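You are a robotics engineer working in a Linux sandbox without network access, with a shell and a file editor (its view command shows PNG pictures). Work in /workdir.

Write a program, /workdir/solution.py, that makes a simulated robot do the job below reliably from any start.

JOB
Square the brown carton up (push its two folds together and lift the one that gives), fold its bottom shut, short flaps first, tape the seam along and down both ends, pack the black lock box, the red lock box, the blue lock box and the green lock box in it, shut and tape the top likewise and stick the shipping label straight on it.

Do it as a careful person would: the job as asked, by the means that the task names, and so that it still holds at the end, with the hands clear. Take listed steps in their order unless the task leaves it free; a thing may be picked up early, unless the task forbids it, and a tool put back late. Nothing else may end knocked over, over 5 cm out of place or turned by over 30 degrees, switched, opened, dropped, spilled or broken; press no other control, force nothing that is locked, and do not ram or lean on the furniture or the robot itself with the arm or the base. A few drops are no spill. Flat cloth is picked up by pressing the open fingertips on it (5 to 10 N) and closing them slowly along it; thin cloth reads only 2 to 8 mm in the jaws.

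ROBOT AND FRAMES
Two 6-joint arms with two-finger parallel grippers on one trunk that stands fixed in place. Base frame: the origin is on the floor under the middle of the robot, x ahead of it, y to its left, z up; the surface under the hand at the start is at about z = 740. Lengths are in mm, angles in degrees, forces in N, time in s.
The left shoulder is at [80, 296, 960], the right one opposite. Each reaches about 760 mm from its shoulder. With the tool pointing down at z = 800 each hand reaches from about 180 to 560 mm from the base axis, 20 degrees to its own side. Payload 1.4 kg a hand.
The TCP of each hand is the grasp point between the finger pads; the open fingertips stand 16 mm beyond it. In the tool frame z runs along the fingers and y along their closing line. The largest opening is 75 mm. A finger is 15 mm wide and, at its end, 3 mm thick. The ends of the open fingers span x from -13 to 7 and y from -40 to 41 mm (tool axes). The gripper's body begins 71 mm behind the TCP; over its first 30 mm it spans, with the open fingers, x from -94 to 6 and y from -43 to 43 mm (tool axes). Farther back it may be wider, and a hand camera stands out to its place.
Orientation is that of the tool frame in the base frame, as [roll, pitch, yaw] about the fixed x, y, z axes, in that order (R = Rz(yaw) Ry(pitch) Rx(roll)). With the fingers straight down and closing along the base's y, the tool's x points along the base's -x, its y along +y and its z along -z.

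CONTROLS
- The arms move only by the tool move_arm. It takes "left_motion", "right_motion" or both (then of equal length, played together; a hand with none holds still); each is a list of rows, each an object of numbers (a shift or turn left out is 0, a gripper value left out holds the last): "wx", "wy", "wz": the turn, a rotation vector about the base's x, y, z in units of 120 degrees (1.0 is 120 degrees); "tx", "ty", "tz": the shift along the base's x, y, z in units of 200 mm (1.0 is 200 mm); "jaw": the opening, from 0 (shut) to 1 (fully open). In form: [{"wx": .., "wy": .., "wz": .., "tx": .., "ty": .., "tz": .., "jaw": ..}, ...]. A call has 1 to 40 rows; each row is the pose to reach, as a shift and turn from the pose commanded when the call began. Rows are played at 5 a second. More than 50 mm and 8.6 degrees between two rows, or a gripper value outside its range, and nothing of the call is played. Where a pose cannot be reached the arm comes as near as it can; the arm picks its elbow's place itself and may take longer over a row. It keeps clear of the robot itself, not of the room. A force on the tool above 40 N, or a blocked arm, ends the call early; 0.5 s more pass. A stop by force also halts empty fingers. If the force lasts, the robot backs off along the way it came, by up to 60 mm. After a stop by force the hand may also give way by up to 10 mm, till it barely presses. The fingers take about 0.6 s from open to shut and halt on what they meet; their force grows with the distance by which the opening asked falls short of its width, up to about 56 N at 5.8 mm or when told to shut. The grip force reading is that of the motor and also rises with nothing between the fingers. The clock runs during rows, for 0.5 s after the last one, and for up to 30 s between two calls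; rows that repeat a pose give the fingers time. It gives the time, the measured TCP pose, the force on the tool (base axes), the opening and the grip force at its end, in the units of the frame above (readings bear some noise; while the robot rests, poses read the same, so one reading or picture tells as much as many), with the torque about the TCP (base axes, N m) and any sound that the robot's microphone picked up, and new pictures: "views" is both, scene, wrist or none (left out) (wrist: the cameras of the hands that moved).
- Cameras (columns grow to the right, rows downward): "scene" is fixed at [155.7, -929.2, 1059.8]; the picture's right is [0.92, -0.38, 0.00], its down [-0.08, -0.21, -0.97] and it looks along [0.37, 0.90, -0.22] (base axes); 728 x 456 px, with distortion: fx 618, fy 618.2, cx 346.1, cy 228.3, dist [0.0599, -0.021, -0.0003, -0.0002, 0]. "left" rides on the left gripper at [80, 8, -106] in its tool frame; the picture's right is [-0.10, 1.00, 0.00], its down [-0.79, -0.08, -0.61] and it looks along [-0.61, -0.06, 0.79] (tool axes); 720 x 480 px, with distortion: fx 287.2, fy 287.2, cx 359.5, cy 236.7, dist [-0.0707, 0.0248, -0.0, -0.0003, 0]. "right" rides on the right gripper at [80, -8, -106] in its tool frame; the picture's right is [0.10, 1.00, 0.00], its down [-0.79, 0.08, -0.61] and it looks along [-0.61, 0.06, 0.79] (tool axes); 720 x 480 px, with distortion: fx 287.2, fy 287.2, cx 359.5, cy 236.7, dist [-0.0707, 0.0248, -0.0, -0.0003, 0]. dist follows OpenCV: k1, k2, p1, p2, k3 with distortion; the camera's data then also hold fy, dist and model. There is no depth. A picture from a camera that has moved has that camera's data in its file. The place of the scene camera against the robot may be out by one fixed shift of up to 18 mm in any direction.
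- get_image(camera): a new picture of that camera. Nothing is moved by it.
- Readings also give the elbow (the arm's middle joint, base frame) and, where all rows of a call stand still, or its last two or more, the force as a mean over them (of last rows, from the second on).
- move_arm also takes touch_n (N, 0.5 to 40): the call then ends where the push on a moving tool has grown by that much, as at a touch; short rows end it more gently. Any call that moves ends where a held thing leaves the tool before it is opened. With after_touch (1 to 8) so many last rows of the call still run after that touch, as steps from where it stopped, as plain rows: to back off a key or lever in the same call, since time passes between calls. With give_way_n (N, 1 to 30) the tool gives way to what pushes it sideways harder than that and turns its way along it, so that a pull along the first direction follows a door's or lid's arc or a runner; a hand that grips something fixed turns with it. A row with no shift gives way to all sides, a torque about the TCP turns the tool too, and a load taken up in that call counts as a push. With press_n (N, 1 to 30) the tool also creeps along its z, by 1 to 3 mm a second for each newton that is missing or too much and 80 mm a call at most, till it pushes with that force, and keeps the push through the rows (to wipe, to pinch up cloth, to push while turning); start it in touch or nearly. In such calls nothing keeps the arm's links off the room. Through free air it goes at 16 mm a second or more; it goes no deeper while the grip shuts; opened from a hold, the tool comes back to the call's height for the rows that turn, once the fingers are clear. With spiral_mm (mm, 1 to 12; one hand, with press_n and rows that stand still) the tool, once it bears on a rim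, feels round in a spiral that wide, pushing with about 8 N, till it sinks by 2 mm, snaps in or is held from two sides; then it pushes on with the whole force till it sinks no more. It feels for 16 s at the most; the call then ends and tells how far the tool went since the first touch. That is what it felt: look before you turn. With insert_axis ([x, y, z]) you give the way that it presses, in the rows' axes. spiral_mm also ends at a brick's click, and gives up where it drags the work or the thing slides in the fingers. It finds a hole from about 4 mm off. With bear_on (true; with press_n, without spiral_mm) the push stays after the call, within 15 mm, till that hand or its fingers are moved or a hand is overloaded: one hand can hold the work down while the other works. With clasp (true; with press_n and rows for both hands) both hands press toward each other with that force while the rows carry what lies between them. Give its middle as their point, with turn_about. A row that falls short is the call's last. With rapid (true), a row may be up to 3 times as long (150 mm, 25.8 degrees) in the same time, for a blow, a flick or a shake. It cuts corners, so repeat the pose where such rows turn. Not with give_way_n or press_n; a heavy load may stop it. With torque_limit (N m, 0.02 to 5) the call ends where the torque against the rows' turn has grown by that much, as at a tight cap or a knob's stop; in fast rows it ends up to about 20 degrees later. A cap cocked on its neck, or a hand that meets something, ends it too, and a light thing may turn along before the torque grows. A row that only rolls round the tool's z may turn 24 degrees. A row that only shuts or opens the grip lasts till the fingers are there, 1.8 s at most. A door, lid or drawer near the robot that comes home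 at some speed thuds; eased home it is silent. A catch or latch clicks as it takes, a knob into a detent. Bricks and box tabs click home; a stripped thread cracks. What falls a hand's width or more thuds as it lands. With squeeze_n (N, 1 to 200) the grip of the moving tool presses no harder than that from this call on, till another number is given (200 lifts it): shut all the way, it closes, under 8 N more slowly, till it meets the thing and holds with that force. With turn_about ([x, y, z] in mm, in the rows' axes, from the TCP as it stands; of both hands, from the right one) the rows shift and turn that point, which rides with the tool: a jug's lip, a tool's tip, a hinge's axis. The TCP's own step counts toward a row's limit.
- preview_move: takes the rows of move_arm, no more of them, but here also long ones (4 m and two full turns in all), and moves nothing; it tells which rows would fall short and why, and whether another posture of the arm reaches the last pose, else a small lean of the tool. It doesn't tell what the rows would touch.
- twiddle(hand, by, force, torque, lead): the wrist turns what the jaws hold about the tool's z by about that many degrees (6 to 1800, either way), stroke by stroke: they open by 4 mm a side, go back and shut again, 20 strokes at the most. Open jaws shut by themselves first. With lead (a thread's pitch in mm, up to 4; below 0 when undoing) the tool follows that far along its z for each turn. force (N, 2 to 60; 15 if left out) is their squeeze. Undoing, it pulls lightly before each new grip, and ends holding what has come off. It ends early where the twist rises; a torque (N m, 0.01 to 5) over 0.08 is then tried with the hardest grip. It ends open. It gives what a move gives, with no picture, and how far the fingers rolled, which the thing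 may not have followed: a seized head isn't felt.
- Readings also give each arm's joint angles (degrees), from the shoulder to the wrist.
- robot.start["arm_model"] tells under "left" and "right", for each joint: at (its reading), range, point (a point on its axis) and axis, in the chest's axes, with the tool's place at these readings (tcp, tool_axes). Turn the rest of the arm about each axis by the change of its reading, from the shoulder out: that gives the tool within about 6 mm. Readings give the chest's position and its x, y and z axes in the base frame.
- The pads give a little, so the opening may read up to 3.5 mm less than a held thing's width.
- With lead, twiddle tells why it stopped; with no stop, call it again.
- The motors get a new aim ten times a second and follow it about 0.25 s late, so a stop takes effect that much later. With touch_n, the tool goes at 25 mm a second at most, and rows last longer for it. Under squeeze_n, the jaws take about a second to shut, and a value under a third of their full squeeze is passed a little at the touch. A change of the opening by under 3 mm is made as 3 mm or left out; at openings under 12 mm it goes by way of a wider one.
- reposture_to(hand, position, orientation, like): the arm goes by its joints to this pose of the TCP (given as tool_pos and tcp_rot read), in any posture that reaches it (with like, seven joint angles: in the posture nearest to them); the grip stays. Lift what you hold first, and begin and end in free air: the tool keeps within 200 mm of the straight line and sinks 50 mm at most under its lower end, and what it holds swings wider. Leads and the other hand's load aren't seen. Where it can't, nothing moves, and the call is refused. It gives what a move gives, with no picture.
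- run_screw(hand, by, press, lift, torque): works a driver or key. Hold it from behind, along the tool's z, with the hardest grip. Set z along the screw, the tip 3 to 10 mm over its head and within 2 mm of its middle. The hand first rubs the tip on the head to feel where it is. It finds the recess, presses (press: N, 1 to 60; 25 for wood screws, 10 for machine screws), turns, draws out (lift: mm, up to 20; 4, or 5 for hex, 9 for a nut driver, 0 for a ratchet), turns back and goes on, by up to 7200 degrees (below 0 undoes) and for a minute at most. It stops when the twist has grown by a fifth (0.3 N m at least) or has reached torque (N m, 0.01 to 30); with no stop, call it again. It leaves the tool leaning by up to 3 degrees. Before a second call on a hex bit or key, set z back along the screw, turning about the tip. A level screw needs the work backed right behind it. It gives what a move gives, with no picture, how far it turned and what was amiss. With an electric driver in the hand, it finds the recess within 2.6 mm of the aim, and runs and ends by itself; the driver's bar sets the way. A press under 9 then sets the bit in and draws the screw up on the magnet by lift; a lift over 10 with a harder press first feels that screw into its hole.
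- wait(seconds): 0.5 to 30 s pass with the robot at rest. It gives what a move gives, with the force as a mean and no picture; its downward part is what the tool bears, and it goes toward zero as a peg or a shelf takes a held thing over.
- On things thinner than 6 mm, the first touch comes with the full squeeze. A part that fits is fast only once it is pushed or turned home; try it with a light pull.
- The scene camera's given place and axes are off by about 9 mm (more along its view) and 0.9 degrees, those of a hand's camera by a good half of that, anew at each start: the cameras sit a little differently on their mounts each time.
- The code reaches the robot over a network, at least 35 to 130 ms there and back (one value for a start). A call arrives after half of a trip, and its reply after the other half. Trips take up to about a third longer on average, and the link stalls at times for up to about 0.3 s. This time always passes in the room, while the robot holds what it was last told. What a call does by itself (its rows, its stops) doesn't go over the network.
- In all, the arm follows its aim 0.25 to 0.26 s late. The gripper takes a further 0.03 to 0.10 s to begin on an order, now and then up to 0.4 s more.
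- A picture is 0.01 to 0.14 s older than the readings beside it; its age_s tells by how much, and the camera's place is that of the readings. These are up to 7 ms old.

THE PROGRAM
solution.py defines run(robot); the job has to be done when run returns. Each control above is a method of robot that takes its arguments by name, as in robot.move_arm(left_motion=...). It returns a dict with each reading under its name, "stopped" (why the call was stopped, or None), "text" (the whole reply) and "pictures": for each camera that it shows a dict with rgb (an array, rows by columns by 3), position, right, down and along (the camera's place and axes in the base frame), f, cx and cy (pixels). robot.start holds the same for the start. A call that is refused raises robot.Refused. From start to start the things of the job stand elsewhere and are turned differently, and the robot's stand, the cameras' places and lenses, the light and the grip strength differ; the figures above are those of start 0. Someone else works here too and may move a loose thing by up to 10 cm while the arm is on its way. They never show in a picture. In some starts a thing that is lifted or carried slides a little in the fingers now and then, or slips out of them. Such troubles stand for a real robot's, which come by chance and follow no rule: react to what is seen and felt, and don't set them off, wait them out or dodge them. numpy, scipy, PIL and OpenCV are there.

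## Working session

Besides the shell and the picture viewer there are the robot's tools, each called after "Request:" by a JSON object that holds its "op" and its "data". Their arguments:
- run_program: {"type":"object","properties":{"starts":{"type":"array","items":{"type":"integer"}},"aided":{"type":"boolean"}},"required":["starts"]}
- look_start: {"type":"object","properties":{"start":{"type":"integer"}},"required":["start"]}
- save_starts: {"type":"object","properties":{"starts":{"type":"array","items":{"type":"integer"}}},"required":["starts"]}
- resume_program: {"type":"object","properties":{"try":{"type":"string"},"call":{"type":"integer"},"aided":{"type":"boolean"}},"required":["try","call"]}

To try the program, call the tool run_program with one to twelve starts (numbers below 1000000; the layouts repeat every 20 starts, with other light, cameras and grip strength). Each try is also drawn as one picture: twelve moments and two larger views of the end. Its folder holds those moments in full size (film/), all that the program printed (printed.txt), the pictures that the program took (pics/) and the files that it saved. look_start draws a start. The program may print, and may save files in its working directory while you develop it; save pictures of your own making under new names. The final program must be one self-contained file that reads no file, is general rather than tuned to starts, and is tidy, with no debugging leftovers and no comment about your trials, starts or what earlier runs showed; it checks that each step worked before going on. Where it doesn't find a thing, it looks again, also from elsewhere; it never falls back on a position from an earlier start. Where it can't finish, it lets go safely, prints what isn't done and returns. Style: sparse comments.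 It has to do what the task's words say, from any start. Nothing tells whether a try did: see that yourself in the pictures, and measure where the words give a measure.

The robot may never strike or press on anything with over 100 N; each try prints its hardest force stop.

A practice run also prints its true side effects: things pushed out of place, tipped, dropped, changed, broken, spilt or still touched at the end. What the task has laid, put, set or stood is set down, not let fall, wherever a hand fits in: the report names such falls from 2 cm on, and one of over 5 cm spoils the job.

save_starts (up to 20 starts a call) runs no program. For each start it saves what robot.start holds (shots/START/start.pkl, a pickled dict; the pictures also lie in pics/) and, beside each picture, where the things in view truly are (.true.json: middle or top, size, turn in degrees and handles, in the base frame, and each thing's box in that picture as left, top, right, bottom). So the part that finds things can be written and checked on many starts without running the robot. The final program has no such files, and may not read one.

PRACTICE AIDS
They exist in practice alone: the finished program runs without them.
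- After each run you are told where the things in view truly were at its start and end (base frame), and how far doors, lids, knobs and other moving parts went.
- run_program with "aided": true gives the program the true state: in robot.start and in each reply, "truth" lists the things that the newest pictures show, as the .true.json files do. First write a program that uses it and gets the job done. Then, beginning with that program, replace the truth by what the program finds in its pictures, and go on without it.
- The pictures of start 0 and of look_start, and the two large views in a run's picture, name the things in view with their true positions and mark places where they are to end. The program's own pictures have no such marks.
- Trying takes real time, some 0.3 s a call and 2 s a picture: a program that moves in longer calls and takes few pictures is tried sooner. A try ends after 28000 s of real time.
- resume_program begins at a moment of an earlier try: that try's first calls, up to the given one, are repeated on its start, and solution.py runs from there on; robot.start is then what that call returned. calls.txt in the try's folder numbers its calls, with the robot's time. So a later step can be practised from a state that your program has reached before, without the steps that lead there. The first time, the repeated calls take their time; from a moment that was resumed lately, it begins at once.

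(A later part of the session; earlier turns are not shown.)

View /workdir/v/m.png

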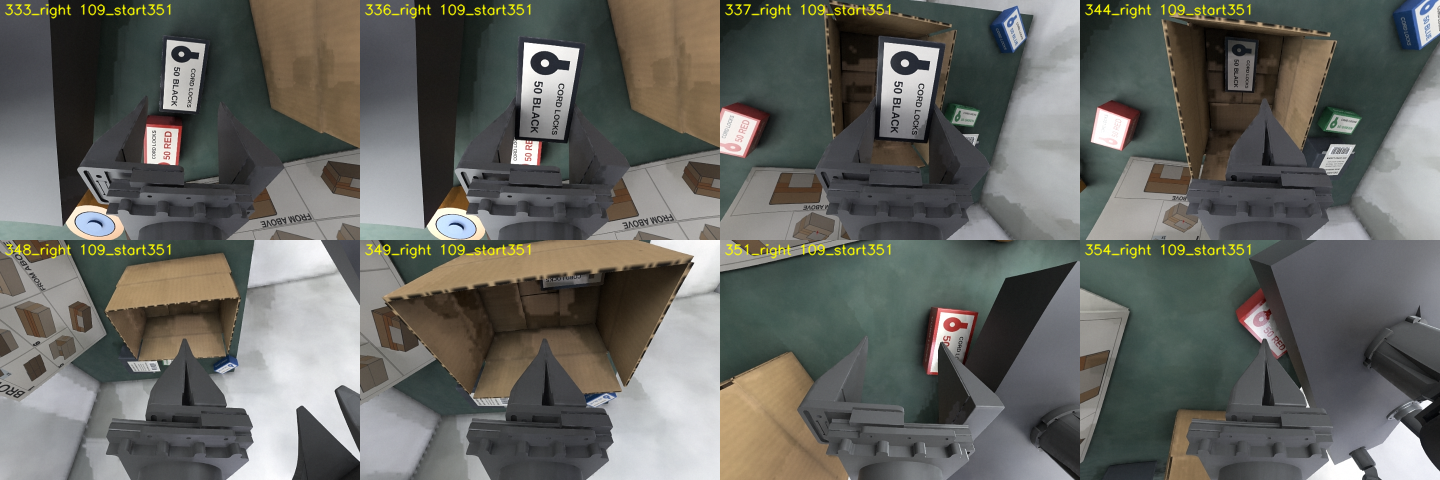

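```bash
cd /workdir; cat dev/vision.py; sed -n 1,119p dev/find.py; sed -n 260,330p dev/find.py
```

```text
TABLE, FLOOR = 740., 7.


def finger_hulls(width):
    out = []
    for s in (1, -1):
        y = s * width / 2
        out.append(np.array([[x, y + s * t, z] for x, t, z in (
            (5, 0, 17), (-8, 0, 17), (5, 3, 17), (-8, 3, 17), (8, 0, -66), (8, 29, -66), (-60, 0, -60), (-60, 29, -60))]))
    return out


class View:
    """One picture with its camera's pose in the base frame."""

    def __init__(self, pic, hand=None, read=None, width=75.):
        U, _, Vt = np.linalg.svd(np.c_[pic['right'], pic['down'], pic['along']])
        self.told = pose(pic['position'], U @ Vt)
        self.T = self.told
        self.rgb = np.ascontiguousarray(pic['rgb'][..., :3])
        self.f = np.array([pic['f'], pic.get('fy', pic['f'])])
        self.c = np.array([pic['cx'], pic['cy']])
        self.dist = np.array(pic.get('dist', [0] * 5), float)
        self.hand, self.read = hand, read
        self.free = np.full(self.rgb.shape[:2], 255, np.uint8)
        if hand:
            self.hide(read, finger_hulls(width), 7)
            self.free[355:] = 0

    @cached_property
    def tone(self):
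        """Log red and log blue against green, with the grey gripper as the neutral, and log brightness."""
        c = np.log(cv2.GaussianBlur(self.rgb[:360].astype(np.float32), (0, 0), .7) + 4)
        cast = np.log(self.rgb[400:440, 250:470].mean((0, 1), dtype=np.float32) + 4)
        c -= cast - cast[1]
        return (1000 * np.dstack([c[..., 0] - c[..., 1], c[..., 2] - c[..., 1], c.mean(2)])).astype(np.int16)

    def tones(self, P):
        tone, seen = self.sample(P, self.tone)
        return tone * np.float32(.001), seen

    def sight(self, P):
        """From the camera to these points, and a pixel's size there."""
        d = P - self.T[:3, 3]
        return d, norm(d, axis=-1) / self.f[0]

    def hide_balls(self, P, r):
        for u, size in zip(self.project(P), r / self.sight(P)[1]):
            cv2.circle(self.free, tuple(u.astype(int).tolist()), int(1.2 * size + 2), 0, -1)

    def hide(self, T, hulls, margin=0):
        for pts in hulls:
            P = apply(T, pts)
            a = np.linspace(0, 1, 9)[:, None, None, None]
            u = self.project((P[:, None] * a + P[None] * (1 - a)).reshape(-1, 3))
            u = u[u[:, 0] > -5e3]
            if len(u) > 2:
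                hull = cv2.convexHull(u.astype(np.int32))
                cv2.fillConvexPoly(self.free, hull, 0)
                if margin:
                    cv2.polylines(self.free, [hull], True, 0, 2 * margin)

    def project(self, P):
        Q = (np.asarray(P, float) - self.T[:3, 3]) @ self.T[:3, :3]
        x = Q[..., :2] / np.maximum(Q[..., 2:], 1)
        r2 = (x * x).sum(-1, keepdims=True)
        k = self.dist
        u = x * (1 + r2 * (k[0] + r2 * k[1])) * self.f + self.c
        u[(r2[..., 0] > (5 if self.hand else 1.3)) | (Q[..., 2] < 10)] = -1e4
        return u

    def sample(self, P, image=None):
        u = self.project(P).astype(np.float32)
        shape = u.shape[:-1]
        u = u.reshape(-1, shape[-1], 2)
        val = cv2.remap(self.rgb if image is None else image, u, None, cv2.INTER_LINEAR)
        return val.reshape(shape + val.shape[2:]), cv2.remap(self.free, u, None, cv2.INTER_NEAREST).reshape(shape) > 0


def level_grid(z, step, lo=(50, -700), hi=(950, 560)):
    x, y = np.meshgrid(np.arange(lo[0], hi[0], step), np.arange(hi[1], lo[1], -step))
    return np.dstack([x, y, np.full(x.shape, z)]).astype(float)


def features(view, grid, sift):
    grey, seen = view.sample(grid, cv2.cvtColor(view.rgb, cv2.COLOR_RGB2GRAY))
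    grey = (255 * (grey / 255.) ** .7).astype(np.uint8)
    keys, desc = sift.detectAndCompute(grey, cv2.erode(seen.astype(np.uint8), np.ones((11, 11))))
    if len(keys) < 10:
        return None
    pt = np.array([k.pt for k in keys]) - .25
    P = grid[0, 0] + pt[:, :1] * (grid[0, 1] - grid[0, 0]) + pt[:, 1:] * (grid[1, 0] - grid[0, 0])
    Q = apply(inv(view.T), P)
    return P, Q[:, :2] / Q[:, 2:], desc


def feature_tracks(views):
    grid, sift, matcher = level_grid(765, 1.2), cv2.SIFT_create(1200, contrastThreshold=.015), cv2.BFMatcher()
    found = [features(v, grid, sift) for v in views]
    group = {}
    for i, a in enumerate(found):
        for j, b in enumerate(found[:i]):
            if a is None or b is None:
                continue
            pairs = np.array([(m.queryIdx, m.trainIdx) for m, n in matcher.knnMatch(a[2], b[2], 2)
                              if m.distance < .72 * n.distance], int).reshape(-1, 2)
            pairs = pairs[norm(a[0][pairs[:, 0]] - b[0][pairs[:, 1]], axis=1) < 160]
            if len(pairs) < 12:
                continue
            good = cv2.findEssentialMat(a[1][pairs[:, 0]], b[1][pairs[:, 1]], np.eye(3), cv2.RANSAC, .999, .003)[1]
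            if good is None or good.sum() < 10:
                continue
            for m, n in pairs[good.ravel() > 0]:
                both = group.get((i, m), {(i, m)}) | group.get((j, n), {(j, n)})
                if len({k for k, _ in both}) == len(both):
                    group.update({k: both for k in both})
    tracks = [sorted(t) for k, t in group.items() if k == min(t) and len(t) >= 3]
    cam = np.array([i for t in tracks for i, _ in t], int)
    point = np.array([n for n, t in enumerate(tracks) for _ in t], int)
    seen = np.array([found[i][1][k] for t in tracks for i, k in t])
    return cam, point, seen, np.array([np.mean([found[i][0][k] for i, k in t], 0) for t in tracks])


def known_levels(P, usable):
    """Heights of the points that lie on the box tops or the label, NaN for the others."""
    levels = np.array([TABLE + 36, TABLE + 75.3])
    slopes = np.radians(np.arange(-2.4, 2.5, .2))
    best = (-1, None)
    for a in slopes:
        for b in slopes:
            z = P[:, 2] - a * (P[:, 0] - 450) - b * (P[:, 1] - 100)
            off = np.abs(z[None, :, None] - np.arange(-20, 20, .7)[:, None, None] - levels)
            score = (np.exp(-off.min(2) ** 2 / 3) * usable).sum(1)
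            if score.max() > best[0]:
                best = (score.max(), off[score.argmax()])
    return np.where(usable & (best[1].min(1) < 2.5), levels[best[1].argmin(1)], np.nan)


def calibrate(views, arms):
    """Bundle adjustment of the hand pictures, with the cameras tied to the arm models. False where they have too little in common."""
    cam, point, seen, P = feature_tracks(views)
    if len(P) < 60:
        return False
    n, m, k = len(views), len(P), len(ArmModel.MEAN)
    slack = np.zeros((n, 6))
    spread = np.r_[ArmModel.SPREAD, ArmModel.SPREAD, np.tile([.12] * 3 + [.6] * 3, n)]
    level = np.full(m, np.nan)
    M, G, drift = np.c_[np.zeros((6 * n, 2 * k)), np.eye(6 * n)], np.zeros((n, 3, 2 * k + 6 * n)), np.zeros((n, 3))
    share = np.array([[v.hand == h for v in views] for h in HANDS], float)
    share /= share.sum(1, keepdims=True)
    for it in range(40):
        for i, v in enumerate(views):
            arm = arms[v.hand]
            T, tip = arm.camera(v.read, v.told), arm.true(v.read)[:3, 3]
            drift[i] = tip - v.read[:3, 3]
            for j in range(k if it % 10 == 0 else 0):
                arm.par[j] += .01
                B, column = arm.camera(v.read, v.told), HANDS.index(v.hand) * k + j
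                G[i, :, column] = 100 * (arm.true(v.read)[:3, 3] - tip)
                arm.par[j] -= .01
                M[6 * i:6 * i + 6, column] = 100 * np.r_[rotvec(B[:3, :3] @ T[:3, :3].T), B[:3, 3] - T[:3, 3]]
            v.T = pose(T[:3, 3] + slack[i, 3:], turn(slack[i, :3]) @ T[:3, :3])
        T = np.array([v.T for v in views])[cam]
        D = P[point] - T[:, :3, 3]
        Q = np.einsum('nij,ni->nj', T[:, :3, :3], D)
        Q[:, 2] = np.maximum(Q[:, 2], 30)
        r = 287 * (Q[:, :2] / Q[:, 2:] - seen)
        w = 6 / (1 + (r * r).sum(1) / max(.5, 25 * .8 ** it) ** 2)
        Jq = np.zeros((len(r), 2, 3))
        Jq[:, 0, 0] = Jq[:, 1, 1] = 287 / Q[:, 2]
        Jq[:, :, 2] = -287 * Q[:, :2] / Q[:, 2:] ** 2
        Jp = Jq @ T[:, :3, :3].transpose(0, 2, 1)
        Jc = np.concatenate([np.radians(np.cross(Jp, D[:, None])), -Jp], 2)
        Wc, Wp = (w[:, None, None] * J.transpose(0, 2, 1) for J in (Jc, Jp))
        U, V, W = np.zeros((n, 6, n, 6)), np.tile(np.eye(3) * 1e-4, (m, 1, 1)), np.zeros((n, 6, m, 3))
        gc, gp = np.zeros((n, 6)), np.zeros((m, 3))
        np.add.at(U, (cam, slice(None), cam), Wc @ Jc)
        np.add.at(V, point, Wp @ Jp)
        W[cam, :, point] = Wc @ Jp
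        np.add.at(gc, cam, (Wc @ r[..., None])[..., 0])
        np.add.at(gp, point, (Wp @ r[..., None])[..., 0])
        sound = np.bincount(point, norm(r, axis=1) < 1.2, m) >= 3
        if it == 26:
            level = known_levels(P, sound)
        dz = np.nan_to_num(P[:, 2] - level)
        wz = np.isfinite(level) / (1 + dz ** 2 / max(1, 15 * .6 ** (it - 26)) ** 2)
        V[:, 2, 2] += wz
        gp[:, 2] += wz * dz
        V, W = np.linalg.inv(V), W.reshape(6 * n, m, 3)
        WV = np.einsum('apj,pjk->apk', W, V).reshape(6 * n, -1)
        W = W.reshape(6 * n, -1)
        H = M.T @ (U.reshape(6 * n, -1) - WV @ W.T) @ M + np.diag(spread ** -2)
        mean = np.einsum('hn,nij->hij', share, G).reshape(6, -1) / 5
        H += mean.T @ mean
        off = np.concatenate([arms[h].par - ArmModel.MEAN for h in HANDS] + [slack.ravel()])
        step = -np.linalg.solve(H, M.T @ (gc.ravel() - WV @ gp.ravel()) + off / spread ** 2 + mean.T @ (share @ drift).ravel() / 5)
        P = P - np.einsum('pjk,pk->pj', V, gp + (W.T @ M @ step).reshape(m, 3))
        for i, h in enumerate(HANDS):
            arms[h].par += step[i * k:i * k + k]
        slack += step[2 * k:].reshape(n, 6)
    return True


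LONG, WIDE, TALL, FLAP, CARD = 223., 153., 91., 75., 3.5
SIDES, WORK_YAW = (0, 90, 180, 270), 39
OPEN, SHUT = (0, 0, 0, 0), (90, 90, 90, 90)


def carton_pose(x, y, yaw, height=None):
    """The middle of the carton's walls, z toward the end that is worked on: standing, or (no height) lying with that end toward the robot."""
    if height is None:
        return pose([x, y, TABLE + (WIDE + CARD) / 2], turn(Z, yaw) @ turn(Y, -90))
    return pose([x, y, TABLE + height], turn(Z, yaw))


def flap_pose(side, angle):
    """A flap's frame in the carton's: origin on its crease, z toward its edge, x outward. Side is the wall's bearing."""
    across, up = (WIDE / 2, TALL / 2) if side % 180 == 0 else (LONG / 2, TALL / 2 - CARD)
    return pose(R=turn(Z, side)) @ pose([across, 0, up], turn(-Y, angle))


def outline(below):
    return np.transpose(combinations([-WIDE / 2 - 2, WIDE / 2 + 2], [-LONG / 2 - 2, LONG / 2 + 2], [-TALL / 2 - below, TALL / 2 + FLAP]))


def carton_blocks(K, flaps, below):
    blocks = {'carton inside': block(K, [-WIDE / 2, -LONG / 2, -TALL / 2 - below], [WIDE / 2, LONG / 2, TALL / 2])}
    for side, angle in zip(SIDES, flaps):
        half = (LONG if side % 180 == 0 else WIDE) / 2
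        blocks[f'carton wall {side}'] = block(K @ flap_pose(side, 0), [-2, -half, -TALL - below], [2, half, 0])
        blocks[f'carton flap {side:03}'] = block(K @ flap_pose(side, angle), [-2, 2 - half, 0], [2, half - 2, FLAP])
    return blocks


def carton_shape(lying, below, shut=False):
    """Values: x, y, yaw, how far the walls are out of square, and the angles of the four flaps."""
    def faces(p):
        c, s = np.cos(np.radians(p[3])), np.sin(np.radians(p[3]))
        out = []
        for side, angle in zip(SIDES, p[4:]):
            half, F = (LONG if side % 180 == 0 else WIDE) / 2, flap_pose(side, 0)
            low = F[2, 3] + TALL / 2 + below - CARD * (side % 180 > 0 and below == FLAP)
            out += [apply(F, rectangle(-low, 0, -half - 1.5, half + 1.5, CARD / 2)[:, ::-1]),
                    apply(flap_pose(side, angle), rectangle(0, FLAP, 2 - half, half - 2, CARD / 2 * shut)[:, ::-1])]
        K = shifted(carton_pose(*p[:3]), (c - 1) * WIDE / 2 * Z) if lying else carton_pose(*p[:3], TALL / 2 + below)
        return apply(K, np.array(out) @ np.array([[c, s, 0], Y, Z]))
    return Shape(faces, [like_card], 12, [30, 30, 15, 15 if lying else 3 if below == FLAP else .5] + [2 if shut else 12] * 4)


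def merit(fit):
    return fit[1] ** 2 * fit[2]


LOOKS = ((330, 330, 1010, 0, 12, 0, 0), (300, 400, 1000, 40, 15, 0, 0), (330, 300, 980, -50, 20, 0, 0), (400, 330, 950, -75, 40, 0, 0),
         (380, 200, 930, -17, 5, 0, 100), (430, 200, 980, -20, 30, -25, 0), (500, 100, 940, -24, 45, 0, 90), (380, 60, 960, -30, 20, 10, 0),
         (320, 120, 1030, -10, 30, 0, 0), (420, 120, 960, 35, 25, 0, 0), (370, 40, 920, -40, 5, 0, -100), (480, 40, 940, -32, 45, 0, -90),
         (330, 240, 920, 0, 25, -30, 0), (370, 440, 990, 25, 5, 0, 0), (190, 530, 1020, 55, 2, 0, 0))
BOX = np.array([95., 56., 36.])
COLOURS = ('black', 'red', 'blue', 'green')


class Seeing(Body):
    """Knows where the things are, and looks for them."""

    def __init__(self, robot):
        super().__init__(robot)
        self.carton, self.taped, self.packed = None, 0, []

    def seen(self, past_load=True):
        views = [self.view(h) for h in HANDS if h in self.reply.get('pictures', {})]
        for view in views:
            arm, other = self.arms[view.hand], self.other(view.hand)
            view.hide_balls(*other.balls(other.now))
            if past_load:
                view.hide_balls(apply(arm.now, arm.held[:, :3]), arm.held[:, 3] + 6)
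        return views

    def sweep(self, looks):
        views = []
        for i in range(len(looks)):
            goals = {}
            for h, k in (('right', i), ('left', (i + len(looks) // 2) % len(looks))):
                x, y, z, yaw, tilt, side, roll = looks[k]
                s = SIDE[h]
                T = pose([60, 300 * s, 0], turn(Z, -s * np.arange(0, 81, 4))) @ pose([x - 60, (y - 300) * s, z], facing(yaw * s, tilt, side * s, roll * s))
                goals[h] = T[np.argmax(block_gap(*self.arms[h].balls(T, 0), *self.blocks['wall']) > 5)]
            self.travel(**goals, hold=2, jaw={h: 0 for h in HANDS}, views='wrist')
            views += self.seen()
        return views

    def survey(self):
        """Pictures of the table from many sides, which also tell how the arms truly stand."""
        self.blocks['unknown'] = block(pose(), [-500, -900, 0], [900, 900, TABLE + 110])
        self.blocks['wall'] = block(pose(), [-500, 410, 0], [1500, 900, 2000])
        views = self.seen()
        for looks in (LOOKS, np.add(LOOKS, [-25, 10, -10, 8, 5, 0, 0])[::2]):
            views += self.sweep(looks)
            missing = self.take_stock(views) if calibrate(views, self.arms) else ['table']
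            if not missing:
                del self.blocks['unknown']
                self.find_gun()
                self.home = self.gun
                return views
        raise Failed('not found: ' + ', '.join(missing))

    def take_stock(self, views):
        def found(shape, z, middle, span, turns, least, count=1):
            plan = Plan(views, TABLE + z)
            fits = [shape.fit([plan], p) for p in shape.search([plan], np.array(middle, float), span, turns, count)]
            return [p for p, share, length in sorted(fits, key=lambda f: f[2]) if share > least], plan

        self.top = table_outline(Plan(views, TABLE, 3.))
        corners = cv2.approxPolyDP(self.top, 15, True)[:, 0].astype(float)
        for a, b in zip(corners, np.roll(corners, -1, 0)):
            if norm(b - a) > 200 and abs(wrap(bearing(b - a) - 160)) < 45:
                self.blocks['wall'] = block(place([*a, bearing(b - a)]), [-1500, -500, 0], [1500, -8, 2000])
        self.boxes, self.label, self.flat, self.gun = {}, None, None, None
        for p in found(LABEL_TOP, 75, [540, 80, -90], (320, 400), np.arange(-90, 90, 7.5), .85, 2)[0]:
            self.put_label(place(p))
        places, plan = found(BOX_TOP, 36, [480, 60, 0], (340, 420), np.arange(0, 180, 7.5), .85, 8)
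            print('   inspect', self.count, [(round(f[1], 2), round(f[2])) for f in fits], best)  # dev
            return best if best[1] > .6 else None

        p, share, length, lying, below = self.find('carton', self.carton[:3, 3], spot, far=400.)
        self.put_fitted(p, lying, below)
        self.state()  # dev

    def arrive(self, goals, find, **options):
        """Travels to the goals and looks from there whether the thing to be handled is still in its place."""
        self.travel(**goals, hold=2, views='wrist', **options)
        if not find(self.seen()):
            return False
        away = {h: T for h, T in goals.items() if not near(self.arms[h].goal, T, 5, 5)}
        if away:
            self.travel(**away, hold=2, views='wrist', **options)
        return True

    def put_box(self, colour, B):
        self.boxes[colour] = B
        self.blocks[colour] = block(B, BOX * [-.5, -.5, 0], BOX * [.5, .5, 1])

    def put_gun(self, F):
        self.gun = F
        self.blocks['gun roll'] = block(F, [-19, -47, 0], [89, 61, 58])
        self.blocks['gun handle'] = block(F, [-153, -31, 0], [0, -7, 48])
        self.blocks['gun head'] = block(F, [60, -64, 0], [154, -20, 58])

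    def put_label(self, F):
        self.label = F
        self.blocks['feeder'] = block(F, [-60, -33, 0], [60, 86, 75])
        self.blocks['label'] = block(F, [-38, -57, 0], [38, 57, 76])

    def put_flat(self, C, height=11):
        self.flat, self.carton, self.ajar = C, None, height > 11
        self.blocks = {name: b for name, b in self.blocks.items() if not name.startswith('carton')}
        self.blocks['carton'] = block(C, [-122, -262, 0], [122, 112, height + 2])

    def put_carton(self, K, flaps=OPEN, below=FLAP):
        for colour in self.packed:
            self.put_box(colour, K @ inv(self.carton) @ self.boxes[colour])
        self.carton, self.flaps, self.below = K, dict(zip(SIDES, flaps)), below
        self.blocks.pop('carton', None)
        self.blocks.update(carton_blocks(K, flaps, below))
```

```bash
cd /workdir; cat dev/space.py; grep -n "platform" dev/*.py | grep -v "^dev/e[0-9]" | grep -v "^dev/[prt]_\?[0-9a-z]*\.py" | head -30
```

```text
def finger_balls(width):
    rows = ((14, 2, 4.5, -4), (7, 2.5, 4, -11), (0, 3, 3.5, -17), (-10, 4.5, 2, -26), (-21, 6, .5, -35), (-39, 10, -3, -58), (-56, 12, -5, -88))
    return np.array([[x, s * (width / 2 + r), z, r] for z, r, a, b in rows for x in np.linspace(a, b, int((a - b) / (r + 9)) + 2) for s in (1, -1)])


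def hand_balls(hand, width):
    """Spheres (x, y, z, radius) that cover the gripper and its camera, in the tool frame."""
    rail = [[x, y, -76, 11] for x in np.linspace(-84, -4, 5) for y in (-33, -11, 11, 33)]
    motor = [[-44, 0, z, 30] for z in (-112, -138, -166)] + [[-84, 0, -96, 14]]
    camera = [[x, 4 * SIDE[hand], -118, 7] for x in range(-5, 66, 10)] + [[88, 8 * SIDE[hand], -116, 21]]
    return np.r_[finger_balls(width), rail, motor, camera]


LINK_BALLS = ((1, [[0, 0, z, 42] for z in (70, 135, 200, 264)]), (2, [[x, 0, 63, 41] for x in (50, 100, 150, 200, 240)]),
              (3, [[0, 0, 0, 42], [30, 0, 35, 39], [58, 0, 63, 39], [74, 0, 35, 30], [74, 0, 75, 30]]))


def balls(hand, T, on_tool):
    frames = chain(hand, ik(hand, T)[0])[:6] + [T]
    parts = [(frames[link][..., None, :, :], np.array(b, float)) for link, b in LINK_BALLS + ((6, on_tool),)]
    return np.concatenate([apply(F, b[:, :3]) for F, b in parts], -2), np.concatenate([b[:, 3] for F, b in parts])


def guarded(P, r):
    """The robot's own guard takes the links to be thicker than they are."""
    return P, r + 18 * (np.arange(len(r)) < 14)


def block(T, lo, hi):
    lo, hi = np.array(lo, float), np.array(hi, float)
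    return T @ pose((lo + hi) / 2), (hi - lo) / 2


def block_gap(P, r, frame, half):
    d = np.abs(apply(inv(frame), P)) - half
    return (norm(np.maximum(d, 0), axis=-1) + np.minimum(d.max(-1), 0) - r).min(-1)


def ball_gap(P, r, Q, s):
    d = (P * P).sum(-1)[..., None] + (Q * Q).sum(-1)[..., None, :] - 2 * P @ Q.swapaxes(-1, -2)
    return (np.sqrt(np.maximum(d, 0)) - r[:, None] - s).min((-1, -2))


FURNITURE = {'table': block(pose(), [-500, -1500, 0], [1500, 1500, TABLE]),
             'platform': block(pose(), [-200, -420, 0], [163, 420, 912]),
             'trunk': block(pose(), [-200, -200, 900], [30, 200, 1500]),
             'left foot': block(pose([60, 300, 900]), [-55, -55, 0], [55, 55, 100]),
             'right foot': block(pose([60, -300, 900]), [-55, -55, 0], [55, 55, 100])}
dev/boxes.py:47:        skip = ('carton', 'platform', *COLOURS)
dev/boxes.py:74:        """Ranks tool poses for taking or leaving a box at B. The box stays clear of the label's free end, and the hand of the platform."""
dev/boxes.py:77:        free = free[arm.off_platform(ways[free]).min(1) > 9]
dev/job.py:23:            borne = np.flatnonzero((self.on_table(apply(C, way[:, -1])) > 8) & (self.left.off_platform(fk('left', q + self.left.ahead(q))) > 0))
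dev/job.py:37:        C, blocks, fixed = self.flat, self.blocks, ('carton', 'platform', *COLOURS)
dev/motion.py:93:        """The next aim. The push is eased where the robot would take the arm to be blocked, or to meet its platform."""
dev/motion.py:98:            if not share or np.degrees(np.abs(self.lever(q) @ self.push / STIFFNESS)).max() < 21.5 and self.off_platform(aim) > 3:
dev/motion.py:102:    def off_platform(self, T):
dev/motion.py:104:        return block_gap(P[..., 4:, :], r[4:], *FURNITURE['platform'])
dev/space.py:47:             'platform': block(pose(), [-200, -420, 0], [163, 420, 912]),
```

```bash
cd /workdir; cat dev/sight.py | sed -n 1,175p; cat dev/pack.py
```

```text
class Plan(View):
    """What most pictures show on one level, as seen from straight above."""

    def __init__(self, views, z, step=2.):
        self.grid, self.step = level_grid(z, step, (-80, -800), (900, 520)), step
        weights = np.zeros((5,) + self.grid.shape[:2], np.float32)
        tones = np.zeros(weights.shape + (3,), np.int16)
        for view in views:
            tone, seen = view.sample(self.grid, view.tone)
            steep = seen / ((self.grid - view.T[:3, 3]) ** 2).sum(-1) * (view.T[2, 3] - z)
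            i, j = np.nonzero(steep > weights.min(0))
            slot = weights[:, i, j].argmin(0)
            weights[slot, i, j], tones[slot, i, j] = steep[i, j], tone[i, j]
        tones = np.where(weights[..., None] > 0, tones, np.take_along_axis(tones, weights.argmax(0)[None, ..., None], 0))
        self.tone, self.free = np.sort(tones, 0)[2], (weights.max(0) > 0).astype(np.uint8)

    def project(self, P):
        return (P[..., :2] - self.grid[0, 0, :2]) / [self.step, -self.step]

    def sight(self, P):
        return 0 * P - 1e4 * Z, np.full(P.shape[:-1], self.step)


def ramp(x, zero, one):
    return np.clip((x - zero) / (one - zero), 0, 1)


def like_card(t):
    return ramp(t[..., 0] - t[..., 1], .18, .36) * ramp(np.abs(t[..., 0] + .62 * t[..., 1]), .2, .1)


def like_paper(t):
    return ramp(np.hypot(t[..., 0], t[..., 1] + .05), .3, .12)


def like_tape(t):
    return ramp(t[..., 0] - t[..., 1], 0, .3)


def like_blue(t):
    return ramp(t[..., 1] - t[..., 0], .12, .32) * ramp(t[..., 1], -.02, .06)


def like_table(t):
    return ramp(t[..., 0], -.04, -.09) * ramp(t[..., 0], -.4, -.3) * ramp(t[..., 1], .06, 0)


def contrast(inner, outer):
    return np.sqrt(((inner - outer) ** 2) @ np.array([3, 3, 1], np.float32))


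class Shape:
    """A thing as convex faces that follow from some values (first x, y, yaw), each face with the colour to be expected on it."""

    def __init__(self, faces, likes, step, doubt=(30, 30, 20)):
        self.faces = faces if callable(faces) else lambda p: apply(place(p), np.array(faces))
        self.likes, self.step, self.doubt = likes, step, np.array(doubt, float)

    def likeness(self, face, inner, outer):
        like = lambda t: np.choose(np.minimum(face, len(self.likes) - 1), [f(t) for f in self.likes])
        return like(inner) * (inner[..., 2] > outer[..., 2] if self.likes[0] is like_paper else 1 - .7 * like(outer))

    def rims(self, view, faces, spacing):
        """Points on the outlines in view: each one's face, its weights of the corners, and the way out across the line of sight."""
        count, corners = faces.shape[:2]
        edges = np.roll(faces, -1, 1) - faces
        parts = np.maximum(norm(edges, axis=-1) / spacing + .5, 1).astype(int).ravel()
        first = np.repeat(np.arange(len(parts)), parts)
        share = np.concatenate([(np.arange(n) + .5) / n for n in parts])[:, None]
        face, eye = first // corners, np.eye(count * corners)
        W = eye[first] * (1 - share) + eye[face * corners + (first + 1) % corners] * share
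        P = W @ faces.reshape(-1, 3)
        ray = unit(view.sight(P)[0])
        out = unit(np.cross(edges.reshape(-1, 3)[first], ray) + 1e-9)
        lean = (out * (P - faces.mean(1)[face])).sum(1)
        out *= np.sign(lean)[:, None]
        P = P + 3 * out
        normals = unit(np.cross(edges[:, 0], edges[:, corners // 4]))
        back = (P @ normals.T - (faces[:, 0] * normals).sum(1)) / (ray @ normals.T + 1e-9)
        Q = P[:, None] - back[..., None] * ray[:, None]
        within = ((Q[:, :, None] - faces) * np.cross(normals[:, None], edges)).sum(-1).min(-1) > 0
        kind = np.minimum(np.arange(count), len(self.likes) - 1)
        keep = ~(within & (back > np.where(kind[face, None] == kind, -20, 8))).any(1) & (np.abs(lean) > 2)
        return face[keep], W[keep], out[keep]

    def search(self, views, guess, span, turns, count=1):
        """The best places and yaws on a grid round a guess."""
        shifts = np.transpose(combinations(*[np.arange(-(s // self.step), s // self.step + 1) * self.step for s in np.broadcast_to(span, 2)], [0.]))
        scores = np.zeros((len(turns), len(shifts)))
        for row, angle in zip(scores, turns):
            faces = self.faces(guess + angle * (np.arange(len(guess)) == 2))
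            for view in views:
                face, W, out = self.rims(view, faces, 4 * self.step)
                P = W @ faces.reshape(-1, 3)
                for k in range(0, len(shifts) if len(P) else 0, 4000):
                    (inner, a), (outer, b) = [view.tones(P + s * self.step * out + shifts[k:k + 4000, None]) for s in (-.8, .8)]
                    row[k:k + 4000] += (self.likeness(face, inner, outer) * np.tanh(2 * contrast(inner, outer)) * (a & b)).mean(1)
        found = []
        for n in range(count):
            i, j = np.unravel_index(scores.argmax(), scores.shape)
            found.append(guess + np.r_[shifts[j, :2], turns[i], np.zeros(len(guess) - 3)])
            scores[:, norm(shifts - shifts[j], axis=1) < 35] = -1
        return found

    def fit(self, views, guess):
        """Draws the outlines onto the edges in the pictures. Gives the values, the share of the outline in view that was met, and the length met."""
        p, spacing = np.array(guess, float), min(self.step, 8)
        across = np.linspace(-1, 1, 33)[:, None]
        for reach in np.geomspace(1.3 * self.step, 2, 5):
            faces, rows = self.faces(p), []
            for view in views:
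                face, W, out = self.rims(view, faces, spacing)
                if not len(face):
                    continue
                P = W @ faces.reshape(-1, 3)
                pixel = view.sight(P)[1]
                t, half = (reach + pixel) * across, np.maximum(pixel, reach / 14)
                (deep, _), (inner, a), (outer, b), (beyond, _) = [view.tones(P + (t + s * half)[..., None] * out) for s in (-2.2, -1, 1, 2.2)]
                edge = contrast(inner, outer) * self.likeness(face, deep, beyond)
                peak = np.argmax(np.sqrt(edge) * (1 - .5 * across ** 2), 0), np.arange(len(P))
                crest = np.maximum(edge - .7 * edge[peak], 0) * (np.abs(t - t[peak]) < 2 * half)
                target = (P * out).sum(1) + (crest * t).sum(0) / (crest.sum(0) + 1e-9)
                strength = ramp(edge[peak], .04, .3) * (peak[0] % 32 > 0)
                rows.append([x[(a & b)[10:23].all(0)] for x in (W, out, target, strength, .4 + .6 * pixel)])
            if sum(len(r[0]) for r in rows) < 6:
                return p, 0., 0.
            W, out, target, strength, noise = map(np.concatenate, zip(*rows))
            miss = lambda p: (W @ self.faces(p).reshape(-1, 3) * out).sum(1) - target
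            J = np.array([miss(p + d) - miss(p - d) for d in .5 * np.eye(len(p))]).T
            for width in reach / np.array([1, 2, 3, 5]):
                r = miss(p)
                w = strength / (noise + width / 3) ** 2 / (1 + (r / (noise + width)) ** 2) ** 2 / 2
                p = p - np.linalg.solve(J.T * w @ J + np.diag(self.doubt ** -2), J.T @ (w * r) + (p - guess) / self.doubt ** 2)
        met = ramp(strength, 0, .4) * ramp(np.abs(miss(p)) / noise, 4, 2)
        return p, met.mean(), met.sum() * spacing

    def spot(self, views, guess, least, span=120, turns=np.arange(-48, 49, 6), right=lambda p: True):
        """The values that fit best, near a guess or else within a span of it; None where too little of the outline is met."""
        guess = np.array(guess, float)
        fits = [self.fit(views, guess)]
        if fits[0][1] < (1 + least[0]) / 2 or fits[0][2] < least[1] or not right(fits[0][0]):
            fits += [self.fit(views, p) for p in self.search(views, guess, span, turns, 4)]
        fits = [f for f in fits if right(f[0])]
        self.fits = fits  # dev
        fits = [f for f in fits if f[1] > least[0] and f[2] > least[1]]
        return max(fits, key=lambda f: f[1] * f[2])[0] if fits else None

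    def stays(self, views, known):
        """Whether pictures from close by agree with the known values."""
        p, share, length = Shape(self.faces, self.likes, self.step, np.r_[4, 4, 2, self.doubt[3:] / 6]).fit(views, known)
        self.fits = [(p, share, length)]  # dev
        print('   stays', (p - known)[:3], round(share, 2), round(length))  # dev
        return share > .6 and length > 250 and norm((p - known)[:3] * [1, 1, 2]) < 9

    def carried(self, views, F, doubt, slips):
        """The true pose of a thing in the hand that should be at F and may have slipped by one of the given amounts."""
        local = self.faces(np.zeros(3)) - TABLE * Z
        moved = lambda p: F @ pose(p[:3], turn(p[3:]))
        free = Shape(lambda p: apply(moved(p), local), self.likes, self.step, doubt)
        p, share, length = max((free.fit(views, np.array(slip, float)) for slip in slips), key=lambda f: f[1] * f[2])
        return moved(p), share, length


def place(p, z=TABLE):
    return pose([p[0], p[1], z], turn(Z, p[2]))


def placing(T):
    return np.array([T[0, 3], T[1, 3], bearing(T[:3, 0])])


def rectangle(x0, x1, y0, y1, z=0.):
    return np.array([[x0, y0, z], [x1, y0, z], [x1, y1, z], [x0, y1, z]], float)


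SLOTS = ((False, 1), (False, -1), (True, 1), (True, -1))


class PackJob(FoldJob):
    def inside(self, x, y, z, tilt, yaw):
        """A box in the carton, by its middle and that middle's height over the floor."""
        x, y, z, tilt, yaw = np.broadcast_arrays(x, y, z + FLOOR - TALL / 2 - self.below, tilt, yaw)
        return self.carton @ pose(np.stack([x, y, z], -1), turn(-Y, tilt) @ turn(Z, yaw)) @ pose(-18 * Z)

    def in_carton(self, B):
        return apply(inv(self.carton), apply(B, 18 * Z))

    def slot_ways(self, slot, grips):
        """For each grip, the best way of lowering a box into a corner of the carton: score, grip, the box's way and the least gap on it."""
        (far, end), arm = slot, self.right
        x, y, tilt, way_round, layer = (a[:, None] for a in combinations(
            [22, 28, 34] if far else [-18, -12, -6], [54] if end > 0 else np.arange(-60, -46, 3), [10, 15, 20] if far else [-4, 0, 4], [90, -90], [0, 37]))
        share, heights = np.array([0, .35, .75, 1, 1]), np.array([195, 145, 100, 62, 21]) + layer * np.array([0, 0, 0, .4, 1])
        B = self.inside(x * share, y * (.6 + .4 * share), heights + np.abs(tilt) / 2, 15 + (tilt - 15) * np.minimum(1.6 * share, 1), way_round)
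        walls = [b for name, b in self.blocks.items() if name.startswith(('carton wall', 'carton flap', *self.packed))]
        loose = self.box_gap(B, walls).min(1)
        usable = (layer[:, 0] > 0) == (loose[layer[:, 0] == 0].max() < -3)
        others = tuple(name for name in self.blocks if not name.startswith(('carton wall', 'carton flap', 'leaflet', *self.packed)))
        found = []
        for grip in grips:
            room = arm.room(B @ grip).min(1)
            i = np.flatnonzero((room > 1) & usable)
            if len(i):
                with arm.supposing(held=NOTHING):
                    gap = self.clearance('right', B[i] @ grip, others, 63, True).min(1)
                score = np.minimum(gap, 7) + np.minimum(loose[i], 7) + np.minimum(room[i], 8) / 2 - np.abs(tilt[i, 0]) / 10 - x[i, 0] * (not far) / 8
                k = score.argmax()
                found.append((score[k], grip, B[i[k]], min(gap[k], loose[i[k]])))
                self.info = np.array([gap[k], loose[i[k]], room[i[k]], x[i[k], 0], y[i[k], 0], tilt[i[k], 0], way_round[i[k], 0], layer[i[k], 0]])  # dev
        if not found:
            raise Failed('no way into the carton')
        return sorted(found, key=lambda f: -f[0])

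    def draw_near(self, colour):
        """The shut fingers draw a box to the near wall."""
        x, y, z = self.in_carton(self.boxes[colour])
        tilt, lean, off, way_round = (a[:, None] for a in combinations([0, 4, 8, 12], np.arange(0, 25, 4), np.arange(-20, 21, 5), [90, -90]))
        tips = np.stack(np.broadcast_arrays([x + 20, x + 42, x + 42, -16, -6, -6], (y + off) * [.6, 1, 1, 1, 1, .6], z + np.array([150, 40, 6, 6, 40, 150])), -1)
        ways = self.carton @ tip_at(tips, turn(-Y, np.maximum(tilt, [8, 0, 0, 0, 0, 0])) @ turn(Z, way_round) @ turn(-Y, lean) @ axes(-Z, x=X))
        gap = self.clearance('right', ways, ('carton inside', colour), 0, True).min(1)
        aside = np.maximum(np.abs(off - way_round / 15) - 8, 0)[:, 0]
        i = np.argmax(np.where(self.right.room(ways).min(1) > 1, np.minimum(gap, 6) - aside / 2, -99))
        print('draw', gap[i], [a[i, 0] for a in (tilt, lean, off, way_round)])  # dev
        if not self.arrive({'right': ways[i, 0]}, self.find_carton, jaw={'right': 0}):
            return
        self.go(right=ways[i, 1:3], speed=90, hold=1)
        if norm(self.right.lag) < 12:
            self.go(right=ways[i, 3], speed=35, push={'right': -self.carton[:3, 0]}, hold=2)
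            self.state('drawn', apply(inv(self.carton), self.right.tip), self.right.exerted())  # dev
            self.go(right=ways[i, 4:], speed=110, push={'right': 0 * Z})
            self.put_box(colour, self.inside(-45, y, 18, 0, 90))
        else:
            self.go(right=ways[i, 1::-1], speed=110)

    def look_inside(self):
        """Finds the carton and the boxes on its floor anew."""
        self.find_carton()
        K, unseen = self.carton, list(self.packed)
        panels = [(K @ flap_pose(side, 0), K @ flap_pose(side, angle), (LONG if side % 180 == 0 else WIDE) / 2) for side, angle in self.flaps.items()]
        for look in ((250, 85, 0), (260, 75, 50), (260, 75, -50)):
            for view in self.watch(apply(K, -10 * Z), ('right',), *look) if unseen else ():
                view.hide(pose(), [np.r_[apply(W, [[0, -a, -TALL], [0, a, -TALL]]), apply(F, [[0, -a, FLAP], [0, a, FLAP]])]
                                   for W, F, a in panels if apply(inv(W), view.T[:3, 3])[0] > 0], 3)
                for colour in list(unseen):
                    others = [self.boxes[c][:2, 3] for c in self.packed if c != colour]
                    right = lambda p: all(norm(p[:2] - q) > 48 for q in others) and (np.abs(self.in_carton(place(p))[:2]) < [55, 85]).all()
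                    p = PACKED_TOP.spot([view], placing(self.boxes[colour]), (.75, 100), 60, np.arange(-45, 46, 7.5), right)
                    print('   inside', self.count, colour, [(round(f[1], 2), round(f[2])) for f in PACKED_TOP.fits])  # dev
                    if p is not None:
                        self.put_box(colour, place(p, TABLE + FLOOR))
                        unseen.remove(colour)
        self.show_packed()  # dev
        print('unseen', unseen)  # dev

    def pack_box(self, colour, slot):
        lean, offset = combinations([16, 20, 24], [-28, -20, -12, -4, 4])
        for attempt in range(8):
            self.set_up()
            options = [(o[0] - abs(apply(o[1], TIP)[0]) / 30, o[1]) for o in self.slot_ways(slot, box_grip(lean, offset, 0, 16))]
            score, grips = map(np.array, zip(*sorted((o for o in options if o[0] > max(o[0] for o in options) - 1.5), key=lambda o: -o[0])))
            both = (pose(R=turn(Z, [0, 180.]))[:, None] @ grips).reshape(-1, 4, 4)
            found = self.right_holds(colour, self.boxes[colour], self.boxes[colour] @ both, np.tile(score, 2), 10)
            if not found:
                if not self.move_box(colour, self.free_places(colour, [block(self.carton, *outline(self.below)[[0, -1]])], grips[0])):
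                    break
                continue
            twin, i = divmod(found[0][1], len(grips))
            self.put_box(colour, self.boxes[colour] @ pose(R=turn(Z, 180. * twin)))
            self.park('left')
            if self.take_box('right', colour, grips[i]):
                if self.enter(slot, -2 - 3 * attempt):
                    return
                self.set_box('right', self.boxes[colour])
        raise Failed(f'the {colour} box cannot be packed')

    def enter(self, slot, least):
        """Lowers the box in the hand into the carton. False where there is no way in as it sits in the fingers."""
        for attempt in range(5):
            score, grip, way, gap = self.slot_ways(slot, [self.grip])[0]
            print('slot', self.carrying, round(score, 1), self.info, apply(grip, TIP), rotvec(grip[:3, :3] @ axes(-Z, x=X).T))  # dev
            if gap < least:
                return False
            there = self.arrive({'right': way[0] @ grip}, self.find_carton)
            self.check_box('right')
            if there and near(grip, self.grip, 3, 3):
                way = way @ self.grip
                self.go(right=way[1:4], speed=70, spin=25)
                if norm(self.right.lag) < 12:
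                    self.leave_box(way)
                    return True
                self.go(right=way[2::-1], speed=70, spin=25)
                self.inspect_carton()
        return False

    def leave_box(self, way):
        colour = self.carrying
        self.go(right=way[4], speed=40, hold=1)
        self.show_box('right', colour)  # dev
        B = self.right.now @ inv(self.grip)
        self.release('right', 63)
        self.put_box(colour, place([*apply(B, 18 * Z)[:2], bearing(B[:3, 0])], TABLE + FLOOR))
        self.packed.append(colour)
        self.go(right=way[3::-1], speed=110)

    def seek_box(self, colour):
        """Finds a box that has left the fingers, on the table or in the carton."""
        with suppress(Failed):
            self.find_box(colour)
        if self.taped and (np.abs(self.in_carton(self.boxes[colour])[:2]) < [WIDE / 2, LONG / 2]).all():
            self.packed.append(colour)
            self.look_inside()

    def pack(self):
        for colour, (far, end) in zip(COLOURS, SLOTS):
            if colour not in self.packed:
                self.pack_box(colour, (far, end))
                if far:
                    self.look_inside()
            for attempt in range(3):
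                if not far and len(self.packed) < 3 and -36 < self.in_carton(self.boxes[colour])[0] < 20:
                    self.draw_near(colour)
                    self.look_inside()
```

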